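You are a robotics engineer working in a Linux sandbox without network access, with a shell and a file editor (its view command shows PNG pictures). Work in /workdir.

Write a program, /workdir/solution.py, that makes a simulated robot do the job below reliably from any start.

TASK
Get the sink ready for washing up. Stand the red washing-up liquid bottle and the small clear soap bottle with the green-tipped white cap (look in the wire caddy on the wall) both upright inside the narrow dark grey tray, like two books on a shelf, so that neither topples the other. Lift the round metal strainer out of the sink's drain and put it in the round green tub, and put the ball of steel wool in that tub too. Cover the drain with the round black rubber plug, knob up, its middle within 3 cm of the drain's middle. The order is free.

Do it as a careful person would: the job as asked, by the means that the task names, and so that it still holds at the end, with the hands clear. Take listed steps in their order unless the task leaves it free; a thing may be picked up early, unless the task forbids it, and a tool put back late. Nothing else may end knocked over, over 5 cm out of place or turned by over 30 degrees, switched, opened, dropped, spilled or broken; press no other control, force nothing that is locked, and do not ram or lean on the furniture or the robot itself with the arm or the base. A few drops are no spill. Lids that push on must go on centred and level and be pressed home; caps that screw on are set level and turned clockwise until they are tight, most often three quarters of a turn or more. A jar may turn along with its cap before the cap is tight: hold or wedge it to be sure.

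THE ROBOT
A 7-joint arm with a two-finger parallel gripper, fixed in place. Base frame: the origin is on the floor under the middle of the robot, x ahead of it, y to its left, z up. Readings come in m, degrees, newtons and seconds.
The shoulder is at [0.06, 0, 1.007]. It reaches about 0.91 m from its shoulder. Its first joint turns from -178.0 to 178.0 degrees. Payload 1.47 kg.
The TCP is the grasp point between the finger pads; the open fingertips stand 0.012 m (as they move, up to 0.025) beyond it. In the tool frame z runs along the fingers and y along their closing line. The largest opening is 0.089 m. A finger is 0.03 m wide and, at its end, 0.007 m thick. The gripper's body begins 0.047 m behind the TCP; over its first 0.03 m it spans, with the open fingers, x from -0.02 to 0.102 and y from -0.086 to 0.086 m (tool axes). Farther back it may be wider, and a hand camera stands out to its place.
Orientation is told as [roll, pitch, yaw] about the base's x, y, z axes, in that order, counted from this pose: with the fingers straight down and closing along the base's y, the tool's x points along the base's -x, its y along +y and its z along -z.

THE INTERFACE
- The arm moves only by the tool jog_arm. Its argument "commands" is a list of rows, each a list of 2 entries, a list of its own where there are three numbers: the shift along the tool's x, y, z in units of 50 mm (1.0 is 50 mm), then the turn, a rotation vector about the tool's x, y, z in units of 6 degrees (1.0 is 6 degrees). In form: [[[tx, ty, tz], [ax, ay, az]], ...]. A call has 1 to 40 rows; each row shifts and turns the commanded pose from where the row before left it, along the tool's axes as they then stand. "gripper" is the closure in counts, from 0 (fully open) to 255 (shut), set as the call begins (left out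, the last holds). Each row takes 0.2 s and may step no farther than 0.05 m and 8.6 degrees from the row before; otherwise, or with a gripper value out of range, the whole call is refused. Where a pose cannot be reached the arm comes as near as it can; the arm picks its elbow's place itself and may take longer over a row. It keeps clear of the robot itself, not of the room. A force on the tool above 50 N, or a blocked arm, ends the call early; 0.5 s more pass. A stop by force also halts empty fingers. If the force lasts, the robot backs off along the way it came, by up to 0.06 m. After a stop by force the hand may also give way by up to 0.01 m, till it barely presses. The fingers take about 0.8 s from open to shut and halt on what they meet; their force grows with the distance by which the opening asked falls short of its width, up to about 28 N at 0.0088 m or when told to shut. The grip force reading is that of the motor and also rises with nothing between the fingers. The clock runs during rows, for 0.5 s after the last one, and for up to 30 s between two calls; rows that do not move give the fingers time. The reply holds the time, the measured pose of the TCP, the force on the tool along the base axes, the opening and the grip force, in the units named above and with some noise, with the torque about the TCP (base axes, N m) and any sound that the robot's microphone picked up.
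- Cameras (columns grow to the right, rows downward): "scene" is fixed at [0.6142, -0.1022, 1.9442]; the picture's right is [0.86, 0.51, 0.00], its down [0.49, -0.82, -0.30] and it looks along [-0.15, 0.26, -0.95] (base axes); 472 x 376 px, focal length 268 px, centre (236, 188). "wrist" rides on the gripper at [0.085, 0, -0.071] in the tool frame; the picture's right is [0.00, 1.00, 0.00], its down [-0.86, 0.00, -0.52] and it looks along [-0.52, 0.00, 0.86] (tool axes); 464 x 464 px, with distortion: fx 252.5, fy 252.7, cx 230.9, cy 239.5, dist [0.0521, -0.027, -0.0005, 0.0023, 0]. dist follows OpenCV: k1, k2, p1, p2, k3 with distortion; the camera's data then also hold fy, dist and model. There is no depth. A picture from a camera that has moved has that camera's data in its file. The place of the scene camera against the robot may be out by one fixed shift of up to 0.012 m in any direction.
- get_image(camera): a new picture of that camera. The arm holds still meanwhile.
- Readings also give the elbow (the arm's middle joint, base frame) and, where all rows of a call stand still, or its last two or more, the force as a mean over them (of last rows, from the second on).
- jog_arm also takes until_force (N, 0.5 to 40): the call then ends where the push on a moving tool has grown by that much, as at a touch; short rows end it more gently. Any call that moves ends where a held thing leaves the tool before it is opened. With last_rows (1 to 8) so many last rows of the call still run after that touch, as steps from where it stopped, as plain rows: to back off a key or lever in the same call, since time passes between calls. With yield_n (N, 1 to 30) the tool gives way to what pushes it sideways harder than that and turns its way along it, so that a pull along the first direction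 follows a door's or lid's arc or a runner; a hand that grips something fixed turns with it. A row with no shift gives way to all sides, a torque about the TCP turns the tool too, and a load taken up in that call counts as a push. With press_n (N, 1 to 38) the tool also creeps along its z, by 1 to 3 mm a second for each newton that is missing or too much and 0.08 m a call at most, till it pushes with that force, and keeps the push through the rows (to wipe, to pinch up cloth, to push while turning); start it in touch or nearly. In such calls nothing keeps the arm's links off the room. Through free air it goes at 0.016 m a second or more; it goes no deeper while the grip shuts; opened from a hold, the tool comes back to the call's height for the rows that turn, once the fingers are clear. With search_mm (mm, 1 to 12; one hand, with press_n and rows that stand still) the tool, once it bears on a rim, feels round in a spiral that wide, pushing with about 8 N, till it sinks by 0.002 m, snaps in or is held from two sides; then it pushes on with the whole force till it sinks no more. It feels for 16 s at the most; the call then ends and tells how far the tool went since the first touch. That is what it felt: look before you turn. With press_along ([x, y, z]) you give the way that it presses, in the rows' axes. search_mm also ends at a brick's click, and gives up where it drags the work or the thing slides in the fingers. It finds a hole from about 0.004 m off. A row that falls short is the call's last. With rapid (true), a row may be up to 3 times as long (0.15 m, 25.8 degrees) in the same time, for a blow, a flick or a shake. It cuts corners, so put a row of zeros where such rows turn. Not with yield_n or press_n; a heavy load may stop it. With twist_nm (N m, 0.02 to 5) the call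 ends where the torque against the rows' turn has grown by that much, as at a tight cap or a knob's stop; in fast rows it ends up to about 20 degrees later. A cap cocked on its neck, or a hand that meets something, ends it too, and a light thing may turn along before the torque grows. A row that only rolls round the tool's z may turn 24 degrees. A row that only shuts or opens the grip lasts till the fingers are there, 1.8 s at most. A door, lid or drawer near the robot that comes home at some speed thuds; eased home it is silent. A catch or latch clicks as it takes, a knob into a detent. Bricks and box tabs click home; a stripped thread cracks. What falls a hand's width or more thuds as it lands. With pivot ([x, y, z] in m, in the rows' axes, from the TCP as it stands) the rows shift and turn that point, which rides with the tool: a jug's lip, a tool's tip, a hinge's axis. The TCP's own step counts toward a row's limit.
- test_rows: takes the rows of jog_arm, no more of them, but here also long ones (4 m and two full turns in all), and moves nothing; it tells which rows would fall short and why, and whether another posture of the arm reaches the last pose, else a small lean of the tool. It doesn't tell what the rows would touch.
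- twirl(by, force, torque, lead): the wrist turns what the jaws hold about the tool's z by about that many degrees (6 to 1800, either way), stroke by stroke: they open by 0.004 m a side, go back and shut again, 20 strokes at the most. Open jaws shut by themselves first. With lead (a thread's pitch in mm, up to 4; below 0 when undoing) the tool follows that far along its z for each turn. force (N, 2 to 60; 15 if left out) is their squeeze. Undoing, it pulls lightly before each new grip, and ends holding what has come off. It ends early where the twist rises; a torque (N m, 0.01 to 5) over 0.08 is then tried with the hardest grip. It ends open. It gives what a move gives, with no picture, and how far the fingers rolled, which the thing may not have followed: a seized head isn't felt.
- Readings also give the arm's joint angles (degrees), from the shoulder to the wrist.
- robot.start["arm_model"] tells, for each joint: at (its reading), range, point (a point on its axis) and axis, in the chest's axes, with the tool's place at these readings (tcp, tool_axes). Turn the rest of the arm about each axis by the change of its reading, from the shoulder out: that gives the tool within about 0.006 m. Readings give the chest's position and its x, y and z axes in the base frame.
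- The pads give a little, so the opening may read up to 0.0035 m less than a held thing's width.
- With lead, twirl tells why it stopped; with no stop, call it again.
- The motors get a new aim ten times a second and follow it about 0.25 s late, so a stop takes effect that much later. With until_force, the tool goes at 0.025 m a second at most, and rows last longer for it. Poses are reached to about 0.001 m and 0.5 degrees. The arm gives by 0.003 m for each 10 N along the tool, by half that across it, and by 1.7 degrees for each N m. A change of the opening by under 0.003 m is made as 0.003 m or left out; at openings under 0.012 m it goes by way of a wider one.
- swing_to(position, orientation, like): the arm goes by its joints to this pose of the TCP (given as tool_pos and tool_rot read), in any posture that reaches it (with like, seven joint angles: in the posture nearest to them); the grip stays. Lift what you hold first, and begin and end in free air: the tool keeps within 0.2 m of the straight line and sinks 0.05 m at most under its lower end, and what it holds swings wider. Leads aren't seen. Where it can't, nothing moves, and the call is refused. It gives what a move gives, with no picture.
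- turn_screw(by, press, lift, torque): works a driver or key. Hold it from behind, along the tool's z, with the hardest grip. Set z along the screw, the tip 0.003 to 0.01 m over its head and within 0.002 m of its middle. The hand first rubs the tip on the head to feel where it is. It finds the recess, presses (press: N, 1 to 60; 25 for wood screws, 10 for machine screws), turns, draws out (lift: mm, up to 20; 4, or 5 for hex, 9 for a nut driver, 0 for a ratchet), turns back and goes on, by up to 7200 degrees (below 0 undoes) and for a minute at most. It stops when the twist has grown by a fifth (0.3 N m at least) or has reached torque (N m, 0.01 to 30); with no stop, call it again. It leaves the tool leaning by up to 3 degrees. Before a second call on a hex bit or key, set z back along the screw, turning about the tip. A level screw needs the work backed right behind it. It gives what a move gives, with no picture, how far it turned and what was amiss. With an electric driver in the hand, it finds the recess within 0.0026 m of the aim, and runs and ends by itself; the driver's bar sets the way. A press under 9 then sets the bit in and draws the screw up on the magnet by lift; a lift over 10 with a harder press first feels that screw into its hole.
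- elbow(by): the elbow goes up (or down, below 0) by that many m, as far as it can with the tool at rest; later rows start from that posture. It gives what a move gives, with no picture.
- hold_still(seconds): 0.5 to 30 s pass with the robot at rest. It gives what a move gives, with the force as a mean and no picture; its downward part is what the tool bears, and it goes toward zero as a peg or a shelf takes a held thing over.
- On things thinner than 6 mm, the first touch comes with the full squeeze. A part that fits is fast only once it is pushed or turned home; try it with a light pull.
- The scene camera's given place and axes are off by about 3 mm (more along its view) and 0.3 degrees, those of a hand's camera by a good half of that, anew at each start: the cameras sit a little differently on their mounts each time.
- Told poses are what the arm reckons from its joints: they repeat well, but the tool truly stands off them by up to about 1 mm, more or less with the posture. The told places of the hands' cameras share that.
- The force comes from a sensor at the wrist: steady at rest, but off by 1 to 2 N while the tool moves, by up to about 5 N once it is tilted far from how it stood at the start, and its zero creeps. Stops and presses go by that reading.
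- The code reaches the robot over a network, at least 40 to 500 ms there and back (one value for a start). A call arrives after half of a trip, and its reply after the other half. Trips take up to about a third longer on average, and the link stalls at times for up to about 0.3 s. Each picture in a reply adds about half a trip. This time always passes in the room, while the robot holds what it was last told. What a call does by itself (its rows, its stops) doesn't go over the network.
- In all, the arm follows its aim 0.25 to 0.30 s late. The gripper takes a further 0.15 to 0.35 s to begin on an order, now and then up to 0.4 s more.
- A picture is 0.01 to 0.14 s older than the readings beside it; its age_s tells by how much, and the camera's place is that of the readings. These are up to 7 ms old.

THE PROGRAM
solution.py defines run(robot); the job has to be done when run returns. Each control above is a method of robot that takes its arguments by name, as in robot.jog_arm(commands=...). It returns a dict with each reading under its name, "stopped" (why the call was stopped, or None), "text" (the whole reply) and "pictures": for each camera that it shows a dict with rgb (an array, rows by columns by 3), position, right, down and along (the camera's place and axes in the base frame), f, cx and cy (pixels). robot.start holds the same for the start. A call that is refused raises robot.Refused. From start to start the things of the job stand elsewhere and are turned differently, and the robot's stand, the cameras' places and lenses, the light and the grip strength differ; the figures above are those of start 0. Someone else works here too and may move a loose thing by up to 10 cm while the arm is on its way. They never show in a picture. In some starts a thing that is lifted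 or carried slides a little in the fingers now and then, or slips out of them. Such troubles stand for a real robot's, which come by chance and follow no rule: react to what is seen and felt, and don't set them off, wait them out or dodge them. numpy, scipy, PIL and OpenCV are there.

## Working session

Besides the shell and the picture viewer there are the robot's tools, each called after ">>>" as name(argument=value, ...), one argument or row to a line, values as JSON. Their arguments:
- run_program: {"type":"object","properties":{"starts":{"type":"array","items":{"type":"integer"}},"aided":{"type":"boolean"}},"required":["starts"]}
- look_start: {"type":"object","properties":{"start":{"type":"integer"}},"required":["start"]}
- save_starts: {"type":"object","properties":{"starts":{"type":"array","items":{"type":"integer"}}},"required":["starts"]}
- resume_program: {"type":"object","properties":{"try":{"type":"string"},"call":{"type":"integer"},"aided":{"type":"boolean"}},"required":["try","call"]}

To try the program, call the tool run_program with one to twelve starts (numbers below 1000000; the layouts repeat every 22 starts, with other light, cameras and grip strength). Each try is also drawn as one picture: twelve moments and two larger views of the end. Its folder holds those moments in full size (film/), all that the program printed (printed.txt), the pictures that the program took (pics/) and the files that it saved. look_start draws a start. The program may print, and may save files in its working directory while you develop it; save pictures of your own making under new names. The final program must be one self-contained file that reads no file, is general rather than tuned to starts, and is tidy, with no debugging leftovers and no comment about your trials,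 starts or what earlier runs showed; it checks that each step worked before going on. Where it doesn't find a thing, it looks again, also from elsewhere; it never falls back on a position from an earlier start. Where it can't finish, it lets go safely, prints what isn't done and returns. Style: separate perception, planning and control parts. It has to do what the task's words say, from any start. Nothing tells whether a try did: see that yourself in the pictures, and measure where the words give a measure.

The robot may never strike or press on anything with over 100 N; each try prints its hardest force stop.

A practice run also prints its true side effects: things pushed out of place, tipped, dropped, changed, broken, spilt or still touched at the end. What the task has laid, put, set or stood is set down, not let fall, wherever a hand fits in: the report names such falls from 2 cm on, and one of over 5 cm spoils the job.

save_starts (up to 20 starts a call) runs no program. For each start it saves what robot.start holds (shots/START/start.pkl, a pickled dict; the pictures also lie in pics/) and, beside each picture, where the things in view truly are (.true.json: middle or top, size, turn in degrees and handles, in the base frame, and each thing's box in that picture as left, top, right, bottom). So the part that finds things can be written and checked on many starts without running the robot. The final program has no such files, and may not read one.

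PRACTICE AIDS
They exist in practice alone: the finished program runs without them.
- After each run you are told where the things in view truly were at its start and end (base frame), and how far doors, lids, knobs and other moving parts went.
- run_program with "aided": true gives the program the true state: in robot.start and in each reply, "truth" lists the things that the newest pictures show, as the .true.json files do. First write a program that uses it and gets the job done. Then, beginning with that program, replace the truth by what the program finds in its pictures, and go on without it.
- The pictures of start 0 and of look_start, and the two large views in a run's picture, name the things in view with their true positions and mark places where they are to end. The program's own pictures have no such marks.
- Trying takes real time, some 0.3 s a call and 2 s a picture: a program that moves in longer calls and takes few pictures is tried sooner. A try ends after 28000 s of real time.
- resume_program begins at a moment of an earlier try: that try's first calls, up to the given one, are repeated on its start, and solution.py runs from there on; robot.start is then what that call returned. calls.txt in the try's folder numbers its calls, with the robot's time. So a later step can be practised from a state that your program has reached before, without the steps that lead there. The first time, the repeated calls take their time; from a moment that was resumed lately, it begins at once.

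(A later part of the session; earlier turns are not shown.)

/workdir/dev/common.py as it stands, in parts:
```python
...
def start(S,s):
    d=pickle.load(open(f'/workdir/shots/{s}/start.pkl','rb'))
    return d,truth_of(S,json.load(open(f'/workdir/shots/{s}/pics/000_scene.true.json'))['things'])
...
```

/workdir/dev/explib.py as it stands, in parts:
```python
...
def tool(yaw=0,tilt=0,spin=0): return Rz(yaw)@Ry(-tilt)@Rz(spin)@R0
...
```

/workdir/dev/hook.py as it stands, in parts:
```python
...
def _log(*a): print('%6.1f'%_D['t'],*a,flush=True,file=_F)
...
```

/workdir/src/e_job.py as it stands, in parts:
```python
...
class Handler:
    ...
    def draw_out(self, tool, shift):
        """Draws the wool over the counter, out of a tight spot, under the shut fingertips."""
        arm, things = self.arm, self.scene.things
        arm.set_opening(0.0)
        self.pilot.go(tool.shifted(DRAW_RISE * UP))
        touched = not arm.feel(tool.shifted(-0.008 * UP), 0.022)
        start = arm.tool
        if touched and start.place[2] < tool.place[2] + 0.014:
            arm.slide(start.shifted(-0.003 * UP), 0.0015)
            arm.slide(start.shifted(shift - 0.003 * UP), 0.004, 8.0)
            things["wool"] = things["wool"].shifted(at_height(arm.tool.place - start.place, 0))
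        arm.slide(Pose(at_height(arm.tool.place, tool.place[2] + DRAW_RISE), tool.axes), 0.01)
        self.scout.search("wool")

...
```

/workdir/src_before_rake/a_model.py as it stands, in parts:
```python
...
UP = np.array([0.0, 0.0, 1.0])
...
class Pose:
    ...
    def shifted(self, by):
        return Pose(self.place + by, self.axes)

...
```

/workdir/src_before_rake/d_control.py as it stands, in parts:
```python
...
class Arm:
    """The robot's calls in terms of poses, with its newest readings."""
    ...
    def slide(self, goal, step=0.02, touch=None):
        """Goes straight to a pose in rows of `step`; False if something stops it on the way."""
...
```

>>> run_program(
  starts=[7,0,2,5,11,15,21,6],
  aided=true,
)

```text
start 7: the program ran to its end; ended at 183 s after 80 calls; force stops 0; side effects: none; picture: runs/027_start7/film.png
truly, at the start (base frame, m): washing-up liquid bottle middle [0.281, -0.521, 0.921], turned 85.0 degrees; door tray top [0.509, -0.439, 0.824], turned 119.0 degrees; dish soap bottle middle [0.76, 0.102, 0.995], turned -85.0 degrees; drain strainer middle [0.547, 0.047, 0.629], turned -90.0 degrees; small plastic tub middle [0.308, -0.699, 0.852], turned 26.0 degrees; steel scourer middle [0.483, -0.615, 0.835], turned 163.0 degrees; sink plug middle [0.338, -0.39, 0.835], turned 102.0 degrees; plug hole top [0.547, 0.047, 0.654], turned -90.0 degrees; rubber band end middle [0.629, -0.184, 0.985]; rubber band middle [0.666, -0.12, 1.026]; rubber band middle [0.669, -0.117, 1.025]; swivel spout middle [0.626, -0.157, 0.958], turned to 41.0 degrees (shut 41.0, open 0.0); rubber band middle [0.674, -0.113, 1.025]; microfibre towel middle [0.73, -0.227, 1.189], its own corners [[0.743, -0.171, 1.033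], [0.744, -0.28, 1.072], [0.718, -0.268, 1.079], [0.717, -0.197, 1.063]], 6% lying open; rubber band middle [0.677, -0.11, 1.025]; rubber band middle [0.68, -0.107, 1.025]
truly, at the end (base frame, m): washing-up liquid bottle middle [0.281, -0.521, 0.921], turned 85.0 degrees; door tray top [0.509, -0.439, 0.824], turned 119.0 degrees; dish soap bottle middle [0.76, 0.102, 0.995], turned -85.0 degrees; drain strainer middle [0.547, 0.047, 0.629], turned -90.0 degrees; small plastic tub middle [0.308, -0.699, 0.852], turned 26.0 degrees; steel scourer middle [0.327, -0.724, 0.839], turned -160.0 degrees; sink plug middle [0.338, -0.39, 0.835], turned 102.0 degrees; plug hole top [0.547, 0.047, 0.654], turned -90.0 degrees; bottle brush middle [0.38, -0.85, 0.852], turned 0.0 degrees; cap of the red washing-up liquid bottle middle [0.281, -0.521, 1.018], turned 85.0 degrees; colander middle [0.65, -0.76, 0.882], turned -90.0 degrees; storage tray middle [0.509, -0.439, 0.861], turned 119.0 degrees
truly, parts that move: swivel spout turns from 41 (shut) to 0 (open) degrees: 41 at the start, 41 to 41 on the way, 41 at the end; mixer lever turns from 0 (shut) to 24 (open) degrees: -0 at the start, -0 to -0 on the way, -0 at the end

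start 0: the program ran to its end; ended at 156 s after 74 calls; force stops 0; side effects: none; picture: runs/027_start0/film.png
truly, at the start (base frame, m): washing-up liquid bottle middle [0.597, -0.158, 0.921], turned 51.0 degrees; door tray top [0.648, 0.053, 0.824], turned -58.0 degrees; dish soap bottle middle [0.497, 0.647, 0.995], turned -84.0 degrees; drain strainer middle [0.389, 0.456, 0.629], turned -45.0 degrees; small plastic tub middle [0.772, -0.182, 0.852], turned -46.0 degrees; steel scourer middle [0.82, -0.042, 0.835], turned -45.0 degrees; sink plug middle [0.514, -0.056, 0.835], turned -74.0 degrees; plug hole top [0.389, 0.456, 0.654], turned -45.0 degrees; cap of the red washing-up liquid bottle middle [0.597, -0.158, 1.018], turned 51.0 degrees; storage tray middle [0.648, 0.053, 0.861], turned -58.0 degrees
truly, at the end (base frame, m): washing-up liquid bottle middle [0.597, -0.158, 0.921], turned 51.0 degrees; door tray top [0.678, 0.015, 0.824], turned -65.0 degrees; dish soap bottle middle [0.497, 0.647, 0.995], turned -84.0 degrees; drain strainer middle [0.389, 0.456, 0.629], turned -45.0 degrees; small plastic tub middle [0.774, -0.181, 0.852], turned -45.0 degrees; steel scourer middle [0.805, -0.194, 0.839], turned -11.0 degrees; sink plug middle [0.514, -0.056, 0.835], turned -74.0 degrees; plug hole top [0.389, 0.456, 0.654], turned -45.0 degrees; bottle brush middle [0.905, -0.297, 0.852], turned 45.0 degrees; cap of the red washing-up liquid bottle middle [0.597, -0.158, 1.018], turned 51.0 degrees; top drawer of the right unit middle [0.84, -0.15, 0.702], slid to 0.0 (shut 0.0, open 0.455); storage tray middle [0.678, 0.015, 0.861], turned -65.0 degrees; colander middle [1.038, -0.036, 0.882], turned -45.0 degrees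; wire utensil holder middle [0.809, 0.212, 0.935], turned -45.0 degrees
truly, parts that move: swivel spout turns from 41 (shut) to 0 (open) degrees: 41 at the start, 41 to 41 on the way, 41 at the end; mixer lever turns from 0 (shut) to 24 (open) degrees: -0 at the start, -0 to -0 on the way, -0 at the end; top drawer of the right unit slides from 0 (shut) to 455 (open) mm: 0 at the start, 0 to 0 on the way, 0 at the end

start 2: the program ran to its end; ended at 126 s after 61 calls; force stops 0; side effects: none; picture: runs/027_start2/film.png
truly, at the start (base frame, m): washing-up liquid bottle middle [0.357, -0.571, 0.921], turned 89.0 degrees; door tray top [0.475, -0.449, 0.824], turned 114.0 degrees; dish soap bottle middle [0.745, 0.05, 0.995], turned -90.0 degrees; drain strainer middle [0.547, -0.003, 0.629], turned -90.0 degrees; small plastic tub middle [0.317, -0.722, 0.852], turned -18.0 degrees; steel scourer middle [0.5, -0.66, 0.835], turned -90.0 degrees; sink plug middle [0.316, -0.446, 0.835], turned -85.0 degrees; plug hole top [0.547, -0.003, 0.654], turned -90.0 degrees; cap of the red washing-up liquid bottle middle [0.357, -0.571, 1.018], turned 89.0 degrees; rubber band end middle [0.629, -0.234, 0.985]; rubber band middle [0.666, -0.17, 1.026]; microfibre towel middle [0.73, -0.277, 1.189], its own corners [[0.743, -0.221, 1.033], [0.744, -0.33, 1.072], [0.718, -0.318, 1.079], [0.717, -0.247, 1.063]], 6% lying open; rubber band middle [0.669, -0.167, 1.025]; swivel spout middle [0.626, -0.207, 0.958], turned to 41.0 degrees (shut 41.0, open 0.0); rubber band middle [0.674, -0.163, 1.025]; rubber band middle [0.677, -0.16, 1.025]
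truly, at the end (base frame, m): washing-up liquid bottle middle [0.357, -0.571, 0.921], turned 89.0 degrees; door tray top [0.475, -0.449, 0.824], turned 114.0 degrees; dish soap bottle middle [0.745, 0.05, 0.995], turned -90.0 degrees; drain strainer middle [0.547, -0.003, 0.629], turned -90.0 degrees; small plastic tub middle [0.317, -0.722, 0.852], turned -18.0 degrees; steel scourer middle [0.335, -0.75, 0.839], turned -56.0 degrees; sink plug middle [0.316, -0.446, 0.835], turned -85.0 degrees; plug hole top [0.547, -0.003, 0.654], turned -90.0 degrees; bottle brush middle [0.38, -0.9, 0.852], turned 0.0 degrees; cap of the red washing-up liquid bottle middle [0.357, -0.571, 1.018], turned 89.0 degrees; colander middle [0.65, -0.81, 0.882], turned -90.0 degrees; storage tray middle [0.475, -0.449, 0.861], turned 114.0 degrees; wire utensil holder middle [0.672, -0.472, 0.935], turned -90.0 degrees
truly, parts that move: swivel spout turns from 41 (shut) to 0 (open) degrees: 41 at the start, 41 to 41 on the way, 41 at the end; filter tap knob turns from 0 (shut) to 90 (open) degrees: -0 at the start, -0 to -0 on the way, -0 at the end; mixer lever turns from 0 (shut) to 24 (open) degrees: -0 at the start, -0 to -0 on the way, -0 at the end; top drawer of the right unit slides from 0 (shut) to 455 (open) mm: 0 at the start, 0 to 0 on the way, 0 at the end

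start 5: the program ran to its end; ended at 130 s after 66 calls; force stops 0; side effects: none; picture: runs/027_start5/film.png
truly, at the start (base frame, m): washing-up liquid bottle middle [0.289, -0.475, 0.921], turned 166.0 degrees; door tray top [0.502, -0.432, 0.824], turned -85.0 degrees; dish soap bottle middle [0.745, 0.15, 0.995], turned -90.0 degrees; drain strainer middle [0.547, 0.097, 0.629], turned -90.0 degrees; small plastic tub middle [0.292, -0.621, 0.852], turned -113.0 degrees; steel scourer middle [0.454, -0.687, 0.835], turned 25.0 degrees; sink plug middle [0.334, -0.341, 0.835], turned -81.0 degrees; plug hole top [0.547, 0.097, 0.654], turned -90.0 degrees; rubber band end middle [0.629, -0.134, 0.985]; microfibre towel middle [0.73, -0.177, 1.189], its own corners [[0.743, -0.121, 1.033], [0.744, -0.23, 1.072], [0.718, -0.218, 1.079], [0.717, -0.147, 1.063]], 6% lying open; swivel spout middle [0.626, -0.107, 0.958], turned to 41.0 degrees (shut 41.0, open 0.0); cap of the red washing-up liquid bottle middle [0.289, -0.475, 1.018], turned 166.0 degrees; mixer lever middle [0.7, -0.04, 1.071], turned to -0.0 degrees (shut 0.0, open 24.0); wire utensil holder middle [0.672, -0.372, 0.935], turned -90.0 degrees; storage tray middle [0.502, -0.432, 0.861], turned -85.0 degrees; cutting board middle [0.778, -0.4, 0.949], turned -90.0 degrees
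truly, at the end (base frame, m): washing-up liquid bottle middle [0.289, -0.475, 0.921], turned 166.0 degrees; door tray top [0.502, -0.432, 0.824], turned -85.0 degrees; dish soap bottle middle [0.745, 0.15, 0.995], turned -90.0 degrees; drain strainer middle [0.547, 0.097, 0.629], turned -90.0 degrees; small plastic tub middle [0.291, -0.623, 0.852], turned -114.0 degrees; steel scourer middle [0.296, -0.642, 0.839], turned 46.0 degrees; sink plug middle [0.334, -0.341, 0.835], turned -81.0 degrees; plug hole top [0.547, 0.097, 0.654], turned -90.0 degrees; bottle brush middle [0.38, -0.8, 0.852], turned 0.0 degrees; cap of the red washing-up liquid bottle middle [0.289, -0.475, 1.018], turned 166.0 degrees; storage tray middle [0.502, -0.432, 0.861], turned -85.0 degrees; colander middle [0.663, -0.704, 0.882], turned -102.0 degrees; tea towel middle [0.315, -1.049, 0.823], its own corners [[0.23, -1.176, 0.821], [0.236, -1.177, 0.823], [0.234, -1.168, 0.824], [0.232, -1.166, 0.826]], 26% lying open
truly, parts that move: swivel spout turns from 41 (shut) to 0 (open) degrees: 41 at the start, 41 to 41 on the way, 41 at the end; mixer lever turns from 0 (shut) to 24 (open) degrees: -0 at the start, -0 to -0 on the way, -0 at the end; top drawer of the right unit slides from 0 (shut) to 455 (open) mm: 0 at the start, 0 to 0 on the way, 0 at the end

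start 11: the program ran to its end; ended at 154 s after 73 calls; force stops 0; side effects: none; picture: runs/027_start11/film.png
truly, at the start (base frame, m): washing-up liquid bottle middle [0.348, -0.492, 0.921], turned -55.0 degrees; door tray top [0.479, -0.387, 0.824], turned 100.0 degrees; dish soap bottle middle [0.745, 0.15, 0.995], turned -90.0 degrees; drain strainer middle [0.547, 0.097, 0.629], turned -90.0 degrees; small plastic tub middle [0.38, -0.64, 0.852], turned -90.0 degrees; steel scourer middle [0.5, -0.56, 0.835], turned -90.0 degrees; sink plug middle [0.313, -0.341, 0.835], turned -110.0 degrees; plug hole top [0.547, 0.097, 0.654], turned -90.0 degrees; rubber band middle [0.666, -0.07, 1.026]; rubber band middle [0.669, -0.067, 1.025]; mixer lever middle [0.7, -0.04, 1.071], turned to -0.0 degrees (shut 0.0, open 24.0); rubber band middle [0.674, -0.063, 1.025]; rubber band middle [0.677, -0.06, 1.025]; rubber band middle [0.68, -0.057, 1.025]; rubber band middle [0.683, -0.055, 1.024]; rubber band end middle [0.629, -0.134, 0.985]
truly, at the end (base frame, m): washing-up liquid bottle middle [0.348, -0.492, 0.921], turned -55.0 degrees; door tray top [0.479, -0.387, 0.824], turned 100.0 degrees; dish soap bottle middle [0.745, 0.15, 0.995], turned -90.0 degrees; drain strainer middle [0.547, 0.097, 0.629], turned -90.0 degrees; small plastic tub middle [0.38, -0.641, 0.852], turned -91.0 degrees; steel scourer middle [0.409, -0.656, 0.839], turned -19.0 degrees; sink plug middle [0.313, -0.341, 0.835], turned -110.0 degrees; plug hole top [0.547, 0.097, 0.654], turned -90.0 degrees; bottle brush middle [0.38, -0.8, 0.852], turned 0.0 degrees; cap of the red washing-up liquid bottle middle [0.348, -0.492, 1.018], turned -55.0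 degrees; colander middle [0.65, -0.71, 0.882], turned -90.0 degrees; storage tray middle [0.479, -0.387, 0.861], turned 100.0 degrees; wire utensil holder middle [0.672, -0.372, 0.935], turned -90.0 degrees; cutting board middle [0.778, -0.4, 0.949], turned -90.0 degrees
truly, parts that move: mixer lever turns from 0 (shut) to 24 (open) degrees: -0 at the start, -0 to -0 on the way, -0 at the end; swivel spout turns from 41 (shut) to 0 (open) degrees: 41 at the start, 41 to 41 on the way, 41 at the end

start 15: the program ran to its end; ended at 136 s after 60 calls; force stops 0; side effects: none; picture: runs/027_start15/film.png
truly, at the start (base frame, m): washing-up liquid bottle middle [0.365, -0.519, 0.921], turned 79.0 degrees; door tray top [0.608, -0.4, 0.824], turned -65.0 degrees; dish soap bottle middle [0.852, 0.113, 0.995], turned 20.0 degrees; drain strainer middle [0.647, 0.047, 0.629], turned -90.0 degrees; small plastic tub middle [0.451, -0.701, 0.852], turned -62.0 degrees; steel scourer middle [0.6, -0.61, 0.835], turned -90.0 degrees; sink plug middle [0.406, -0.327, 0.836], turned 12.0 degrees; plug hole top [0.647, 0.047, 0.654], turned -90.0 degrees
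truly, at the end (base frame, m): washing-up liquid bottle middle [0.365, -0.519, 0.921], turned 79.0 degrees; door tray top [0.608, -0.4, 0.824], turned -65.0 degrees; dish soap bottle middle [0.852, 0.113, 0.995], turned 20.0 degrees; drain strainer middle [0.647, 0.047, 0.629], turned -90.0 degrees; small plastic tub middle [0.451, -0.701, 0.852], turned -62.0 degrees; steel scourer middle [0.482, -0.712, 0.839], turned -12.0 degrees; sink plug middle [0.406, -0.327, 0.836], turned 12.0 degrees; plug hole top [0.647, 0.047, 0.654], turned -90.0 degrees; bottle brush middle [0.48, -0.85, 0.852], turned 0.0 degrees; cap of the red washing-up liquid bottle middle [0.365, -0.519, 1.018], turned 79.0 degrees; colander middle [0.75, -0.76, 0.882], turned -90.0 degrees; storage tray middle [0.608, -0.4, 0.861], turned -65.0 degrees; wire utensil holder middle [0.772, -0.422, 0.935], turned -90.0 degrees
truly, parts that move: swivel spout turns from 41 (shut) to 0 (open) degrees: 41 at the start, 41 to 41 on the way, 41 at the end; filter tap knob turns from 0 (shut) to 90 (open) degrees: -0 at the start, -0 to -0 on the way, -0 at the end; mixer lever turns from 0 (shut) to 24 (open) degrees: -0 at the start, -0 to -0 on the way, -0 at the end; top drawer of the right unit slides from 0 (shut) to 455 (open) mm: 0 at the start, 0 to 0 on the way, 0 at the end

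start 21: the program ran to its end; ended at 54 s after 31 calls; force stops 0; side effects: none; picture: runs/027_start21/film.png
truly, at the start (base frame, m): washing-up liquid bottle middle [0.377, -0.511, 0.921], turned -167.0 degrees; door tray top [0.63, -0.416, 0.824], turned 86.0 degrees; dish soap bottle middle [0.845, 0.1, 0.995], turned -90.0 degrees; drain strainer middle [0.647, 0.047, 0.629], turned -90.0 degrees; small plastic tub middle [0.412, -0.71, 0.852], turned -72.0 degrees; steel scourer middle [0.6, -0.61, 0.835], turned -90.0 degrees; sink plug middle [0.45, -0.369, 0.835], turned 20.0 degrees; plug hole top [0.647, 0.047, 0.654], turned -90.0 degrees; cap of the red washing-up liquid bottle middle [0.377, -0.511, 1.018], turned -167.0 degrees
truly, at the end (base frame, m): washing-up liquid bottle middle [0.377, -0.511, 0.921], turned -167.0 degrees; door tray top [0.63, -0.416, 0.824], turned 86.0 degrees; dish soap bottle middle [0.845, 0.1, 0.995], turned -90.0 degrees; drain strainer middle [0.647, 0.047, 0.629], turned -90.0 degrees; small plastic tub middle [0.412, -0.71, 0.852], turned -72.0 degrees; steel scourer middle [0.443, -0.727, 0.839], turned -51.0 degrees; sink plug middle [0.45, -0.369, 0.835], turned 20.0 degrees; plug hole top [0.647, 0.047, 0.654], turned -90.0 degrees; bottle brush middle [0.48, -0.85, 0.852], turned 0.0 degrees; cap of the red washing-up liquid bottle middle [0.377, -0.511, 1.018], turned -167.0 degrees; top drawer of the right unit middle [0.537, -0.7, 0.702], slid to 0.0 (shut 0.0, open 0.455); colander middle [0.75, -0.76, 0.882], turned -90.0 degrees; storage tray middle [0.63, -0.416, 0.861], turned 86.0 degrees; tea towel middle [0.415, -1.099, 0.823], its own corners [[0.33, -1.226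, 0.821], [0.335, -1.227, 0.823], [0.334, -1.218, 0.824], [0.332, -1.216, 0.826]], 26% lying open
truly, parts that move: swivel spout turns from 41 (shut) to 0 (open) degrees: 41 at the start, 41 to 41 on the way, 41 at the end; filter tap knob turns from 0 (shut) to 90 (open) degrees: -0 at the start, -0 to -0 on the way, -0 at the end; mixer lever turns from 0 (shut) to 24 (open) degrees: -0 at the start, -0 to -0 on the way, -0 at the end; top drawer of the right unit slides from 0 (shut) to 455 (open) mm: 0 at the start, 0 to 0 on the way, 0 at the end; second drawer of the right unit slides from 0 (shut) to 455 (open) mm: 0 at the start, 0 to 0 on the way, 0 at the end

start 6: the program ran to its end; ended at 85 s after 41 calls; force stops 0; side effects: none; picture: runs/027_start6/film.png
truly, at the start (base frame, m): washing-up liquid bottle middle [0.298, -0.538, 0.921], turned 20.0 degrees; door tray top [0.531, -0.489, 0.824], turned 91.0 degrees; dish soap bottle middle [0.745, 0.05, 0.995], turned -90.0 degrees; drain strainer middle [0.547, -0.003, 0.629], turned -90.0 degrees; small plastic tub middle [0.355, -0.754, 0.852], turned 111.0 degrees; steel scourer middle [0.5, -0.66, 0.835], turned -90.0 degrees; sink plug middle [0.365, -0.388, 0.835], turned 166.0 degrees; plug hole top [0.547, -0.003, 0.654], turned -90.0 degrees; rubber band middle [0.666, -0.17, 1.026]; mixer lever middle [0.7, -0.14, 1.071], turned to -0.0 degrees (shut 0.0, open 24.0); rubber band middle [0.669, -0.167, 1.025]; rubber band middle [0.674, -0.163, 1.025]; rubber band middle [0.677, -0.16, 1.025]; rubber band middle [0.68, -0.157, 1.025]; rubber band middle [0.683, -0.155, 1.024]; hot-cold swing of the mixer lever middle [0.71, -0.131, 1.051], turned to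 41.0 degrees (shut 41.0, open -41.0)
truly, at the end (base frame, m): washing-up liquid bottle middle [0.298, -0.538, 0.921], turned 20.0 degrees; door tray top [0.531, -0.489, 0.824], turned 91.0 degrees; dish soap bottle middle [0.745, 0.05, 0.995], turned -90.0 degrees; drain strainer middle [0.547, -0.003, 0.629], turned -90.0 degrees; small plastic tub middle [0.355, -0.754, 0.852], turned 111.0 degrees; steel scourer middle [0.384, -0.777, 0.839], turned -20.0 degrees; sink plug middle [0.365, -0.388, 0.835], turned 166.0 degrees; plug hole top [0.547, -0.003, 0.654], turned -90.0 degrees; bottle brush middle [0.38, -0.9, 0.852], turned 0.0 degrees; cap of the red washing-up liquid bottle middle [0.298, -0.538, 1.018], turned 20.0 degrees; colander middle [0.65, -0.81, 0.882], turned -90.0 degrees; storage tray middle [0.531, -0.489, 0.861], turned 91.0 degrees; tea towel middle [0.315, -1.149, 0.823], its own corners [[0.23, -1.276, 0.821], [0.235, -1.277, 0.823], [0.234, -1.268, 0.824], [0.232, -1.266, 0.826]], 26% lying open; wire utensil holder middle [0.672, -0.472, 0.935], turned -90.0 degrees
truly, parts that move: mixer lever turns from 0 (shut) to 24 (open) degrees: -0 at the start, -0 to -0 on the way, -0 at the end; hot-cold swing of the mixer lever turns from 41 (shut) to -41 (open) degrees: 41 at the start, 41 to 41 on the way, 41 at the end; swivel spout turns from 41 (shut) to 0 (open) degrees: 41 at the start, 41 to 41 on the way, 41 at the end; filter tap knob turns from 0 (shut) to 90 (open) degrees: -0 at the start, -0 to -0 on the way, -0 at the end
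```

```bash
cd /workdir; for d in runs/027_start*; do echo == $d; grep -h "SETUP\|DRAWN\|SETBACK\|grasp\|END\|EXC\|placed\|TRUTH [^w]" $d/log.txt | cut -c1-130; done
```

```text
== runs/027_start0
  31.3    TRUTH tray [0.649, 0.053, 0.861] -> [0.683, 0.018, 0.861] yaw -58.0 -64.0 tilt 0
  37.3 DRAWN az -71 lean 43 shift [ 0.023 -0.089  0.   ] now [-0.043 -0.668  0.82 ]
  47.9    TRUTH tray [0.683, 0.018, 0.861] -> [0.678, 0.015, 0.861] yaw -64.0 -65.0 tilt 0
  57.6 DRAWN az -81 lean 50 shift [ 0.017 -0.077  0.   ] now [-0.038 -0.685  0.82 ]
  80.1 DRAWN az -81 lean 50 shift [ 0.012 -0.06   0.   ] now [-0.026 -0.74   0.82 ]
  80.1 SETUP done [-0.026 -0.74   0.82 ] (-0.026, -0.745)
 120.2 DRAWN az -91 lean 64 shift [0.029 0.106 0.   ] now [-0.014 -0.728  0.82 ]
 128.5 grasp wool az -80 lean 55 err 3.7 -3.5 -6.0 truetilt 60
 155.7 placed wool cpu 0.5
 155.7 END cpu 15 undone [] {'wool': 1}
== runs/027_start11
  37.3 DRAWN az -76 lean 36 shift [0.091 0.014 0.   ] now [-0.012 -0.655  0.82 ]
  59.0 DRAWN az -66 lean 36 shift [0.044 0.012 0.   ] now [ 0.016 -0.649  0.82 ]
  80.3 DRAWN az -66 lean 36 shift [0.016 0.006 0.   ] now [ 0.033 -0.643  0.82 ]
  80.3 SETUP done [ 0.033 -0.643  0.82 ] (0.032, -0.643)
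 116.4 DRAWN az -77 lean 36 shift [-0.073 -0.015  0.   ] now [-0.039 -0.658  0.82 ]
 125.1 grasp wool az -91 lean 15 err -2.4 -4.2 -0.0
 154.1 placed wool cpu 0.5
 154.1 END cpu 15 undone [] {'wool': 1}
== runs/027_start15
  37.9 DRAWN az -63 lean 29 shift [0.055 0.064 0.   ] now [-0.007 -0.615  0.82 ]
  59.0 DRAWN az -63 lean 29 shift [0.008 0.02  0.   ] now [-0.001 -0.595  0.82 ]
  59.0 SETUP done [-0.001 -0.595  0.82 ] (0.001, -0.595)
  93.4 DRAWN az -63 lean 29 shift [-0.108 -0.022  0.   ] now [-0.1   -0.618  0.82 ]
 103.7 grasp wool az -100 lean 20 err 1.3 -2.9 -0.0
 135.6 placed wool cpu 0.5
 135.6 END cpu 10 undone [] {'wool': 1}
== runs/027_start2
  36.4 DRAWN az -82 lean 29 shift [0.032 0.062 0.   ] now [-0.019 -0.606  0.82 ]
  55.2 DRAWN az -72 lean 22 shift [-0.001  0.013  0.   ] now [-0.027 -0.595  0.82 ]
  55.2 SETUP done [-0.027 -0.595  0.82 ] (-0.02, -0.593)
  88.0 DRAWN az -72 lean 22 shift [-0.02  -0.035  0.   ] now [-0.038 -0.625  0.82 ]
  96.9 grasp wool az -84 lean 20 err -1.9 2.2 0.0
 125.4 placed wool cpu 0.5
 125.4 END cpu 12 undone [] {'wool': 1}
== runs/027_start21
  12.2 SETUP impossible
  12.2 SETUP done [-0.053 -0.656  0.82 ] (0.025, -0.612)
  25.3 grasp wool az -69 lean 30 err -0.8 -0.6 0.0
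  53.4 placed wool cpu 0.5
  53.4 END cpu 5 undone [] {'wool': 1}
== runs/027_start5
  37.8 DRAWN az -45 lean 29 shift [0.08  0.019 0.   ] now [-0.044 -0.774  0.82 ]
  60.9 DRAWN az -45 lean 29 shift [0.019 0.01  0.   ] now [-0.028 -0.766  0.82 ]
  60.9 SETUP done [-0.028 -0.766  0.82 ] (-0.025, -0.764)
  93.3 DRAWN az -45 lean 29 shift [-0.108 -0.022  0.   ] now [-0.07  -0.778  0.82 ]
 101.8 grasp wool az -78 lean 41 err -1.1 -2.2 0.0
 130.1 placed wool cpu 0.5
 130.1 END cpu 11 undone [] {'wool': 1}
== runs/027_start6
  11.9 SETUP impossible
  11.9 SETUP done [-0.053 -0.655  0.82 ] (-0.027, -0.746)
  47.8 DRAWN az -97 lean 29 shift [-0.073  0.016  0.   ] now [-0.107 -0.646  0.82 ]
  56.3 grasp wool az -110 lean 20 err 2.7 -0.5 0.0
  84.6 placed wool cpu 0.5
  84.6 END cpu 14 undone [] {'wool': 1}
== runs/027_start7
  35.7 DRAWN az -68 lean 29 shift [0.093 0.029 0.   ] now [-0.035 -0.653  0.82 ]
  56.8 DRAWN az -68 lean 29 shift [0.065 0.024 0.   ] now [-0.014 -0.651  0.82 ]
  79.2 DRAWN az -68 lean 29 shift [0.044 0.022 0.   ] now [ 0.027 -0.629  0.82 ]
  79.2 SETUP done [ 0.027 -0.629  0.82 ] (0.03, -0.629)
 112.1 DRAWN az -68 lean 29 shift [-0.089 -0.065  0.   ] now [-0.003 -0.653  0.82 ]
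 144.9 DRAWN az -81 lean 29 shift [-0.073 -0.016  0.   ] now [-0.069 -0.667  0.82 ]
 154.2 grasp wool az -96 lean 20 err 2.0 3.4 -0.0
 182.6 placed wool cpu 0.4
 182.6 END cpu 22 undone [] {'wool': 1}
```

```bash
cd /workdir; for s in 5 7 0; do echo == $s; grep -v "find \|pic " runs/027_start$s/log.txt | cut -c1-150 | head -42; done
```

```text
== 5
   7.7 room err 3.0 0.1 0.0 yaw 0.6
  16.8    jog_arm [0.3417, -0.3872, 1.1286] w 0.0 F [0.3, 0.3, -0.1]  
  24.5    jog_arm [0.4497, -0.6839, 0.8786] w 0.0 F [0.1, 0.6, 0.7]  stopped in row 14: TOUCH's l
  30.6    TRUTH wool [0.454, -0.687, 0.835] -> [0.514, -0.675, 0.835] yaw 25.0 24.0 tilt 0
  30.6    jog_arm [0.5159, -0.6673, 0.8786] w 0.0 F [0.0, 0.6, 1.3]  stopped in row 20: TOUCH's l
  37.8 searched wool
  37.8 DRAWN az -45 lean 29 shift [0.08  0.019 0.   ] now [-0.044 -0.774  0.82 ]
  41.2    jog_arm [0.4714, -0.602, 1.0012] w 0.0 F [0.2, 0.3, 0.0]  
  50.4    jog_arm [0.5114, -0.6736, 0.8788] w 0.0 F [-0.2, 0.5, 1.1]  stopped in row 12: TOUCH's l
  53.5    TRUTH wool [0.514, -0.676, 0.835] -> [0.531, -0.669, 0.835] yaw 24.0 24.0 tilt 0
  60.9 searched wool
  60.9 DRAWN az -45 lean 29 shift [0.019 0.01  0.   ] now [-0.028 -0.766  0.82 ]
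  60.9 SETUP done [-0.028 -0.766  0.82 ] (-0.025, -0.764)
  73.2    jog_arm [0.3413, -0.3873, 1.1284] w 0.0 F [-0.2, 0.0, -0.1]  
  82.0    jog_arm [0.5272, -0.6663, 0.8787] w 0.0 F [-0.1, 0.4, 0.8]  stopped in row 14: TOUCH's l
  87.3    TRUTH wool [0.531, -0.668, 0.835] -> [0.491, -0.679, 0.835] yaw 24.0 24.0 tilt 0
  87.3    jog_arm [0.4747, -0.6779, 0.8791] w 0.0 F [-0.1, 0.6, 0.1]  stopped in row 17: TOUCH's l
  93.3 searched wool
  93.3 DRAWN az -45 lean 29 shift [-0.108 -0.022  0.   ] now [-0.07  -0.778  0.82 ]
 101.8 grasp wool az -78 lean 41 err -1.1 -2.2 0.0
 109.3    jog_arm [0.4896, -0.6762, 0.8503] w 0.0484 F [0.0, 0.3, 0.2]  
 112.3 picked wool cpu 6.1
 117.8 lined wool az -70 lean 10 held err 0.3 -2.1 -0.6 truetilt 31 tilt 31.3
 125.6    jog_arm [0.3034, -0.6551, 0.8596] w 0.0464 F [0.2, 0.2, 0.7]  stopped in row 11: TOUCH's l
 125.6 lowered True -2.5 mm
 127.8    REST wool [0.296, -0.642, 0.839] tilt 0
 130.1 placed wool cpu 0.5
 130.1 END cpu 11 undone [] {'wool': 1}
== 7
   6.4 room err -0.2 1.2 0.0 yaw -0.1
  17.7    jog_arm [0.3367, -0.4308, 1.1287] w 0.0 F [0.3, 0.3, -0.2]  
  25.2    jog_arm [0.4832, -0.6103, 0.8783] w 0.0 F [0.0, 0.5, 0.6]  stopped in row 14: TOUCH's l
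  29.5    TRUTH wool [0.483, -0.616, 0.835] -> [0.511, -0.608, 0.835] yaw 163.0 163.0 tilt 0
  29.5    jog_arm [0.5128, -0.6006, 0.8783] w 0.0 F [0.3, 0.5, 1.2]  stopped in row 10: TOUCH's l
  35.7 searched wool
  35.7 DRAWN az -68 lean 29 shift [0.093 0.029 0.   ] now [-0.035 -0.653  0.82 ]
  39.5    jog_arm [0.4619, -0.5327, 1.0015] w 0.0 F [0.3, 0.5, 0.1]  
  46.6    jog_arm [0.5111, -0.6051, 0.8785] w 0.0 F [-0.2, 0.8, 0.7]  stopped in row 14: TOUCH's l
  50.6    TRUTH wool [0.511, -0.61, 0.835] -> [0.532, -0.604, 0.835] yaw 163.0 163.0 tilt 0
  50.6    jog_arm [0.5341, -0.5975, 0.8783] w 0.0 F [0.1, 1.0, 1.2]  stopped in row 9: TOUCH's li
  56.8 searched wool
  56.8 DRAWN az -68 lean 29 shift [0.065 0.024 0.   ] now [-0.014 -0.651  0.82 ]
  60.8    jog_arm [0.4815, -0.5316, 1.001] w 0.0 F [0.1, -0.1, -0.1]  
  68.1    jog_arm [0.5301, -0.5992, 0.8784] w 0.0 F [0.0, 0.9, 0.9]  stopped in row 13: TOUCH's l
  73.0    TRUTH wool [0.533, -0.605, 0.835] -> [0.573, -0.586, 0.835] yaw 163.0 163.0 tilt 0
  79.2 searched wool
  79.2 DRAWN az -68 lean 29 shift [0.044 0.022 0.   ] now [ 0.027 -0.629  0.82 ]
  79.2 SETUP done [ 0.027 -0.629  0.82 ] (0.03, -0.629)
  93.2    jog_arm [0.3371, -0.4307, 1.1285] w 0.0 F [0.9, 0.5, 0.0]  
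 100.9    jog_arm [0.5754, -0.5801, 0.8783] w 0.0 F [0.3, 0.8, 0.7]  stopped in row 14: TOUCH's l
 105.7    TRUTH wool [0.574, -0.585, 0.835] -> [0.543, -0.609, 0.835] yaw 163.0 163.0 tilt 0
 105.7    jog_arm [0.5422, -0.6046, 0.8783] w 0.0 F [0.3, 0.4, 0.8]  stopped in row 13: TOUCH's l
 112.1 searched wool
 112.1 DRAWN az -68 lean 29 shift [-0.089 -0.065  0.   ] now [-0.003 -0.653  0.82 ]
 125.0    jog_arm [0.4889, -0.5381, 1.0012] w 0.0 F [0.7, 0.5, -0.1]  
 132.4    jog_arm [0.5434, -0.6063, 0.8783] w 0.0 F [0.4, 0.9, 0.7]  stopped in row 14: TOUCH's l
 138.4    TRUTH wool [0.544, -0.609, 0.835] -> [0.48, -0.623, 0.835] yaw 163.0 163.0 tilt 0
 144.9 searched wool
 144.9 DRAWN az -81 lean 29 shift [-0.073 -0.016  0.   ] now [-0.069 -0.667  0.82 ]
 154.2 grasp wool az -96 lean 20 err 2.0 3.4 -0.0
 161.7    jog_arm [0.4794, -0.6142, 0.85] w 0.049 F [0.4, 0.2, 0.1]  
 164.9 picked wool cpu 16.4
 169.6 lined wool az -55 lean 17 held err -1.6 2.6 0.2 truetilt 3 tilt 2.8
 177.9 lowered True -3.7 mm
 180.3    REST wool [0.327, -0.724, 0.839] tilt 0
 182.6 placed wool cpu 0.4
 182.6 END cpu 22 undone [] {'wool': 1}
== 0
   7.6 room err -3.6 1.6 0.0 yaw 0.1
  17.8    jog_arm [0.5758, -0.042, 1.1287] w 0.0 F [0.0, 0.1, -0.1]  
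  24.6    jog_arm [0.8044, -0.0342, 0.8795] w 0.0 F [0.0, -0.8, 1.3]  stopped in row 12: TOUCH's l
  31.3    TRUTH wool [0.82, -0.042, 0.835] -> [0.828, -0.046, 0.835] yaw -45.0 -50.0 tilt 0
  31.3    TRUTH tray [0.649, 0.053, 0.861] -> [0.683, 0.018, 0.861] yaw -58.0 -64.0 tilt 0
  37.3 searched wool
  37.3 DRAWN az -71 lean 43 shift [ 0.023 -0.089  0.   ] now [-0.043 -0.668  0.82 ]
  40.3    jog_arm [0.8115, -0.0788, 1.0011] w 0.0 F [-0.2, 0.1, -0.4]  
  47.9    TRUTH tray [0.683, 0.018, 0.861] -> [0.678, 0.015, 0.861] yaw -64.0 -65.0 tilt 0
  47.9    jog_arm [0.8161, -0.0359, 0.8771] w 0.0 F [0.2, 0.5, 0.6]  stopped in row 14: TOUCH's l
  50.9    TRUTH wool [0.828, -0.046, 0.835] -> [0.844, -0.054, 0.835] yaw -50.0 -50.0 tilt 0
  50.9    jog_arm [0.8315, -0.0434, 0.877] w 0.0 F [-0.2, 0.0, 1.5]  stopped in row 6: TOUCH's li
  57.6 searched wool
  57.6 DRAWN az -81 lean 50 shift [ 0.017 -0.077  0.   ] now [-0.038 -0.685  0.82 ]
  60.8    jog_arm [0.7595, -0.0469, 1.0011] w 0.0 F [0.1, 0.2, -0.2]  
  68.3    jog_arm [0.831, -0.0433, 0.8771] w 0.0 F [0.3, -0.1, 0.3]  stopped in row 14: TOUCH's l
  73.5    TRUTH wool [0.844, -0.054, 0.835] -> [0.894, -0.084, 0.835] yaw -50.0 -49.0 tilt 0
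  73.5    jog_arm [0.881, -0.0751, 0.8766] w 0.0 F [0.5, 0.0, 1.0]  stopped in row 16: TOUCH's l
  80.1 searched wool
  80.1 DRAWN az -81 lean 50 shift [ 0.012 -0.06   0.   ] now [-0.026 -0.74   0.82 ]
  80.1 SETUP done [-0.026 -0.74   0.82 ] (-0.026, -0.745)
  95.0    jog_arm [0.5753, -0.042, 1.128] w 0.0 F [0.2, 0.1, -0.4]  
 104.5    jog_arm [0.8778, -0.0676, 0.8742] w 0.0 F [0.1, 0.2, 0.3]  stopped in row 14: TOUCH's l
 111.9    TRUTH wool [0.894, -0.084, 0.835] -> [0.888, -0.064, 0.841] yaw -49.0 -23.0 tilt 60
 120.2 searched wool
 120.2 DRAWN az -91 lean 64 shift [0.029 0.106 0.   ] now [-0.014 -0.728  0.82 ]
 128.5 grasp wool az -80 lean 55 err 3.7 -3.5 -6.0 truetilt 60
 135.4    jog_arm [0.8869, -0.0633, 0.8483] w 0.0436 F [0.0, 0.1, -0.2]  
 138.4 picked wool cpu 9.0
 143.4 lined wool az -59 lean 17 held err -0.1 -0.3 -7.9 truetilt 33 tilt 37.8
 150.9 lowered True -3.3 mm
 153.3    REST wool [0.805, -0.194, 0.842] tilt 12
 155.7 placed wool cpu 0.5
 155.7 END cpu 15 undone [] {'wool': 1}
```

```bash
cd /workdir; python3 - <<'E'
p='src/e_job.py'; s=open(p).read()
old="            arm.slide(start.shifted(shift - 0.003 * UP), 0.004, 8.0)\n"
assert old in s
s=s.replace(old,"            arm.slide(arm.tool.shifted(shift), 0.004, 8.0)\n")
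open(p,'w').write(s)
E
cat >> dev/x_tight.py <<'E'
_sl=Arm.slide
def _slide(self,goal,step=0.02,touch=None):
    r=_sl(self,goal,step,touch)
    if self.opening<0.003 and not self.load and (touch==8.0 or (step==0.0015 and touch is None)): _log('  SLIDE',r,self.tool.place,self.force)
    return r
Arm.slide=_slide
E
./build.sh dev dev/x_tight.py
```

```text
(no output)
```

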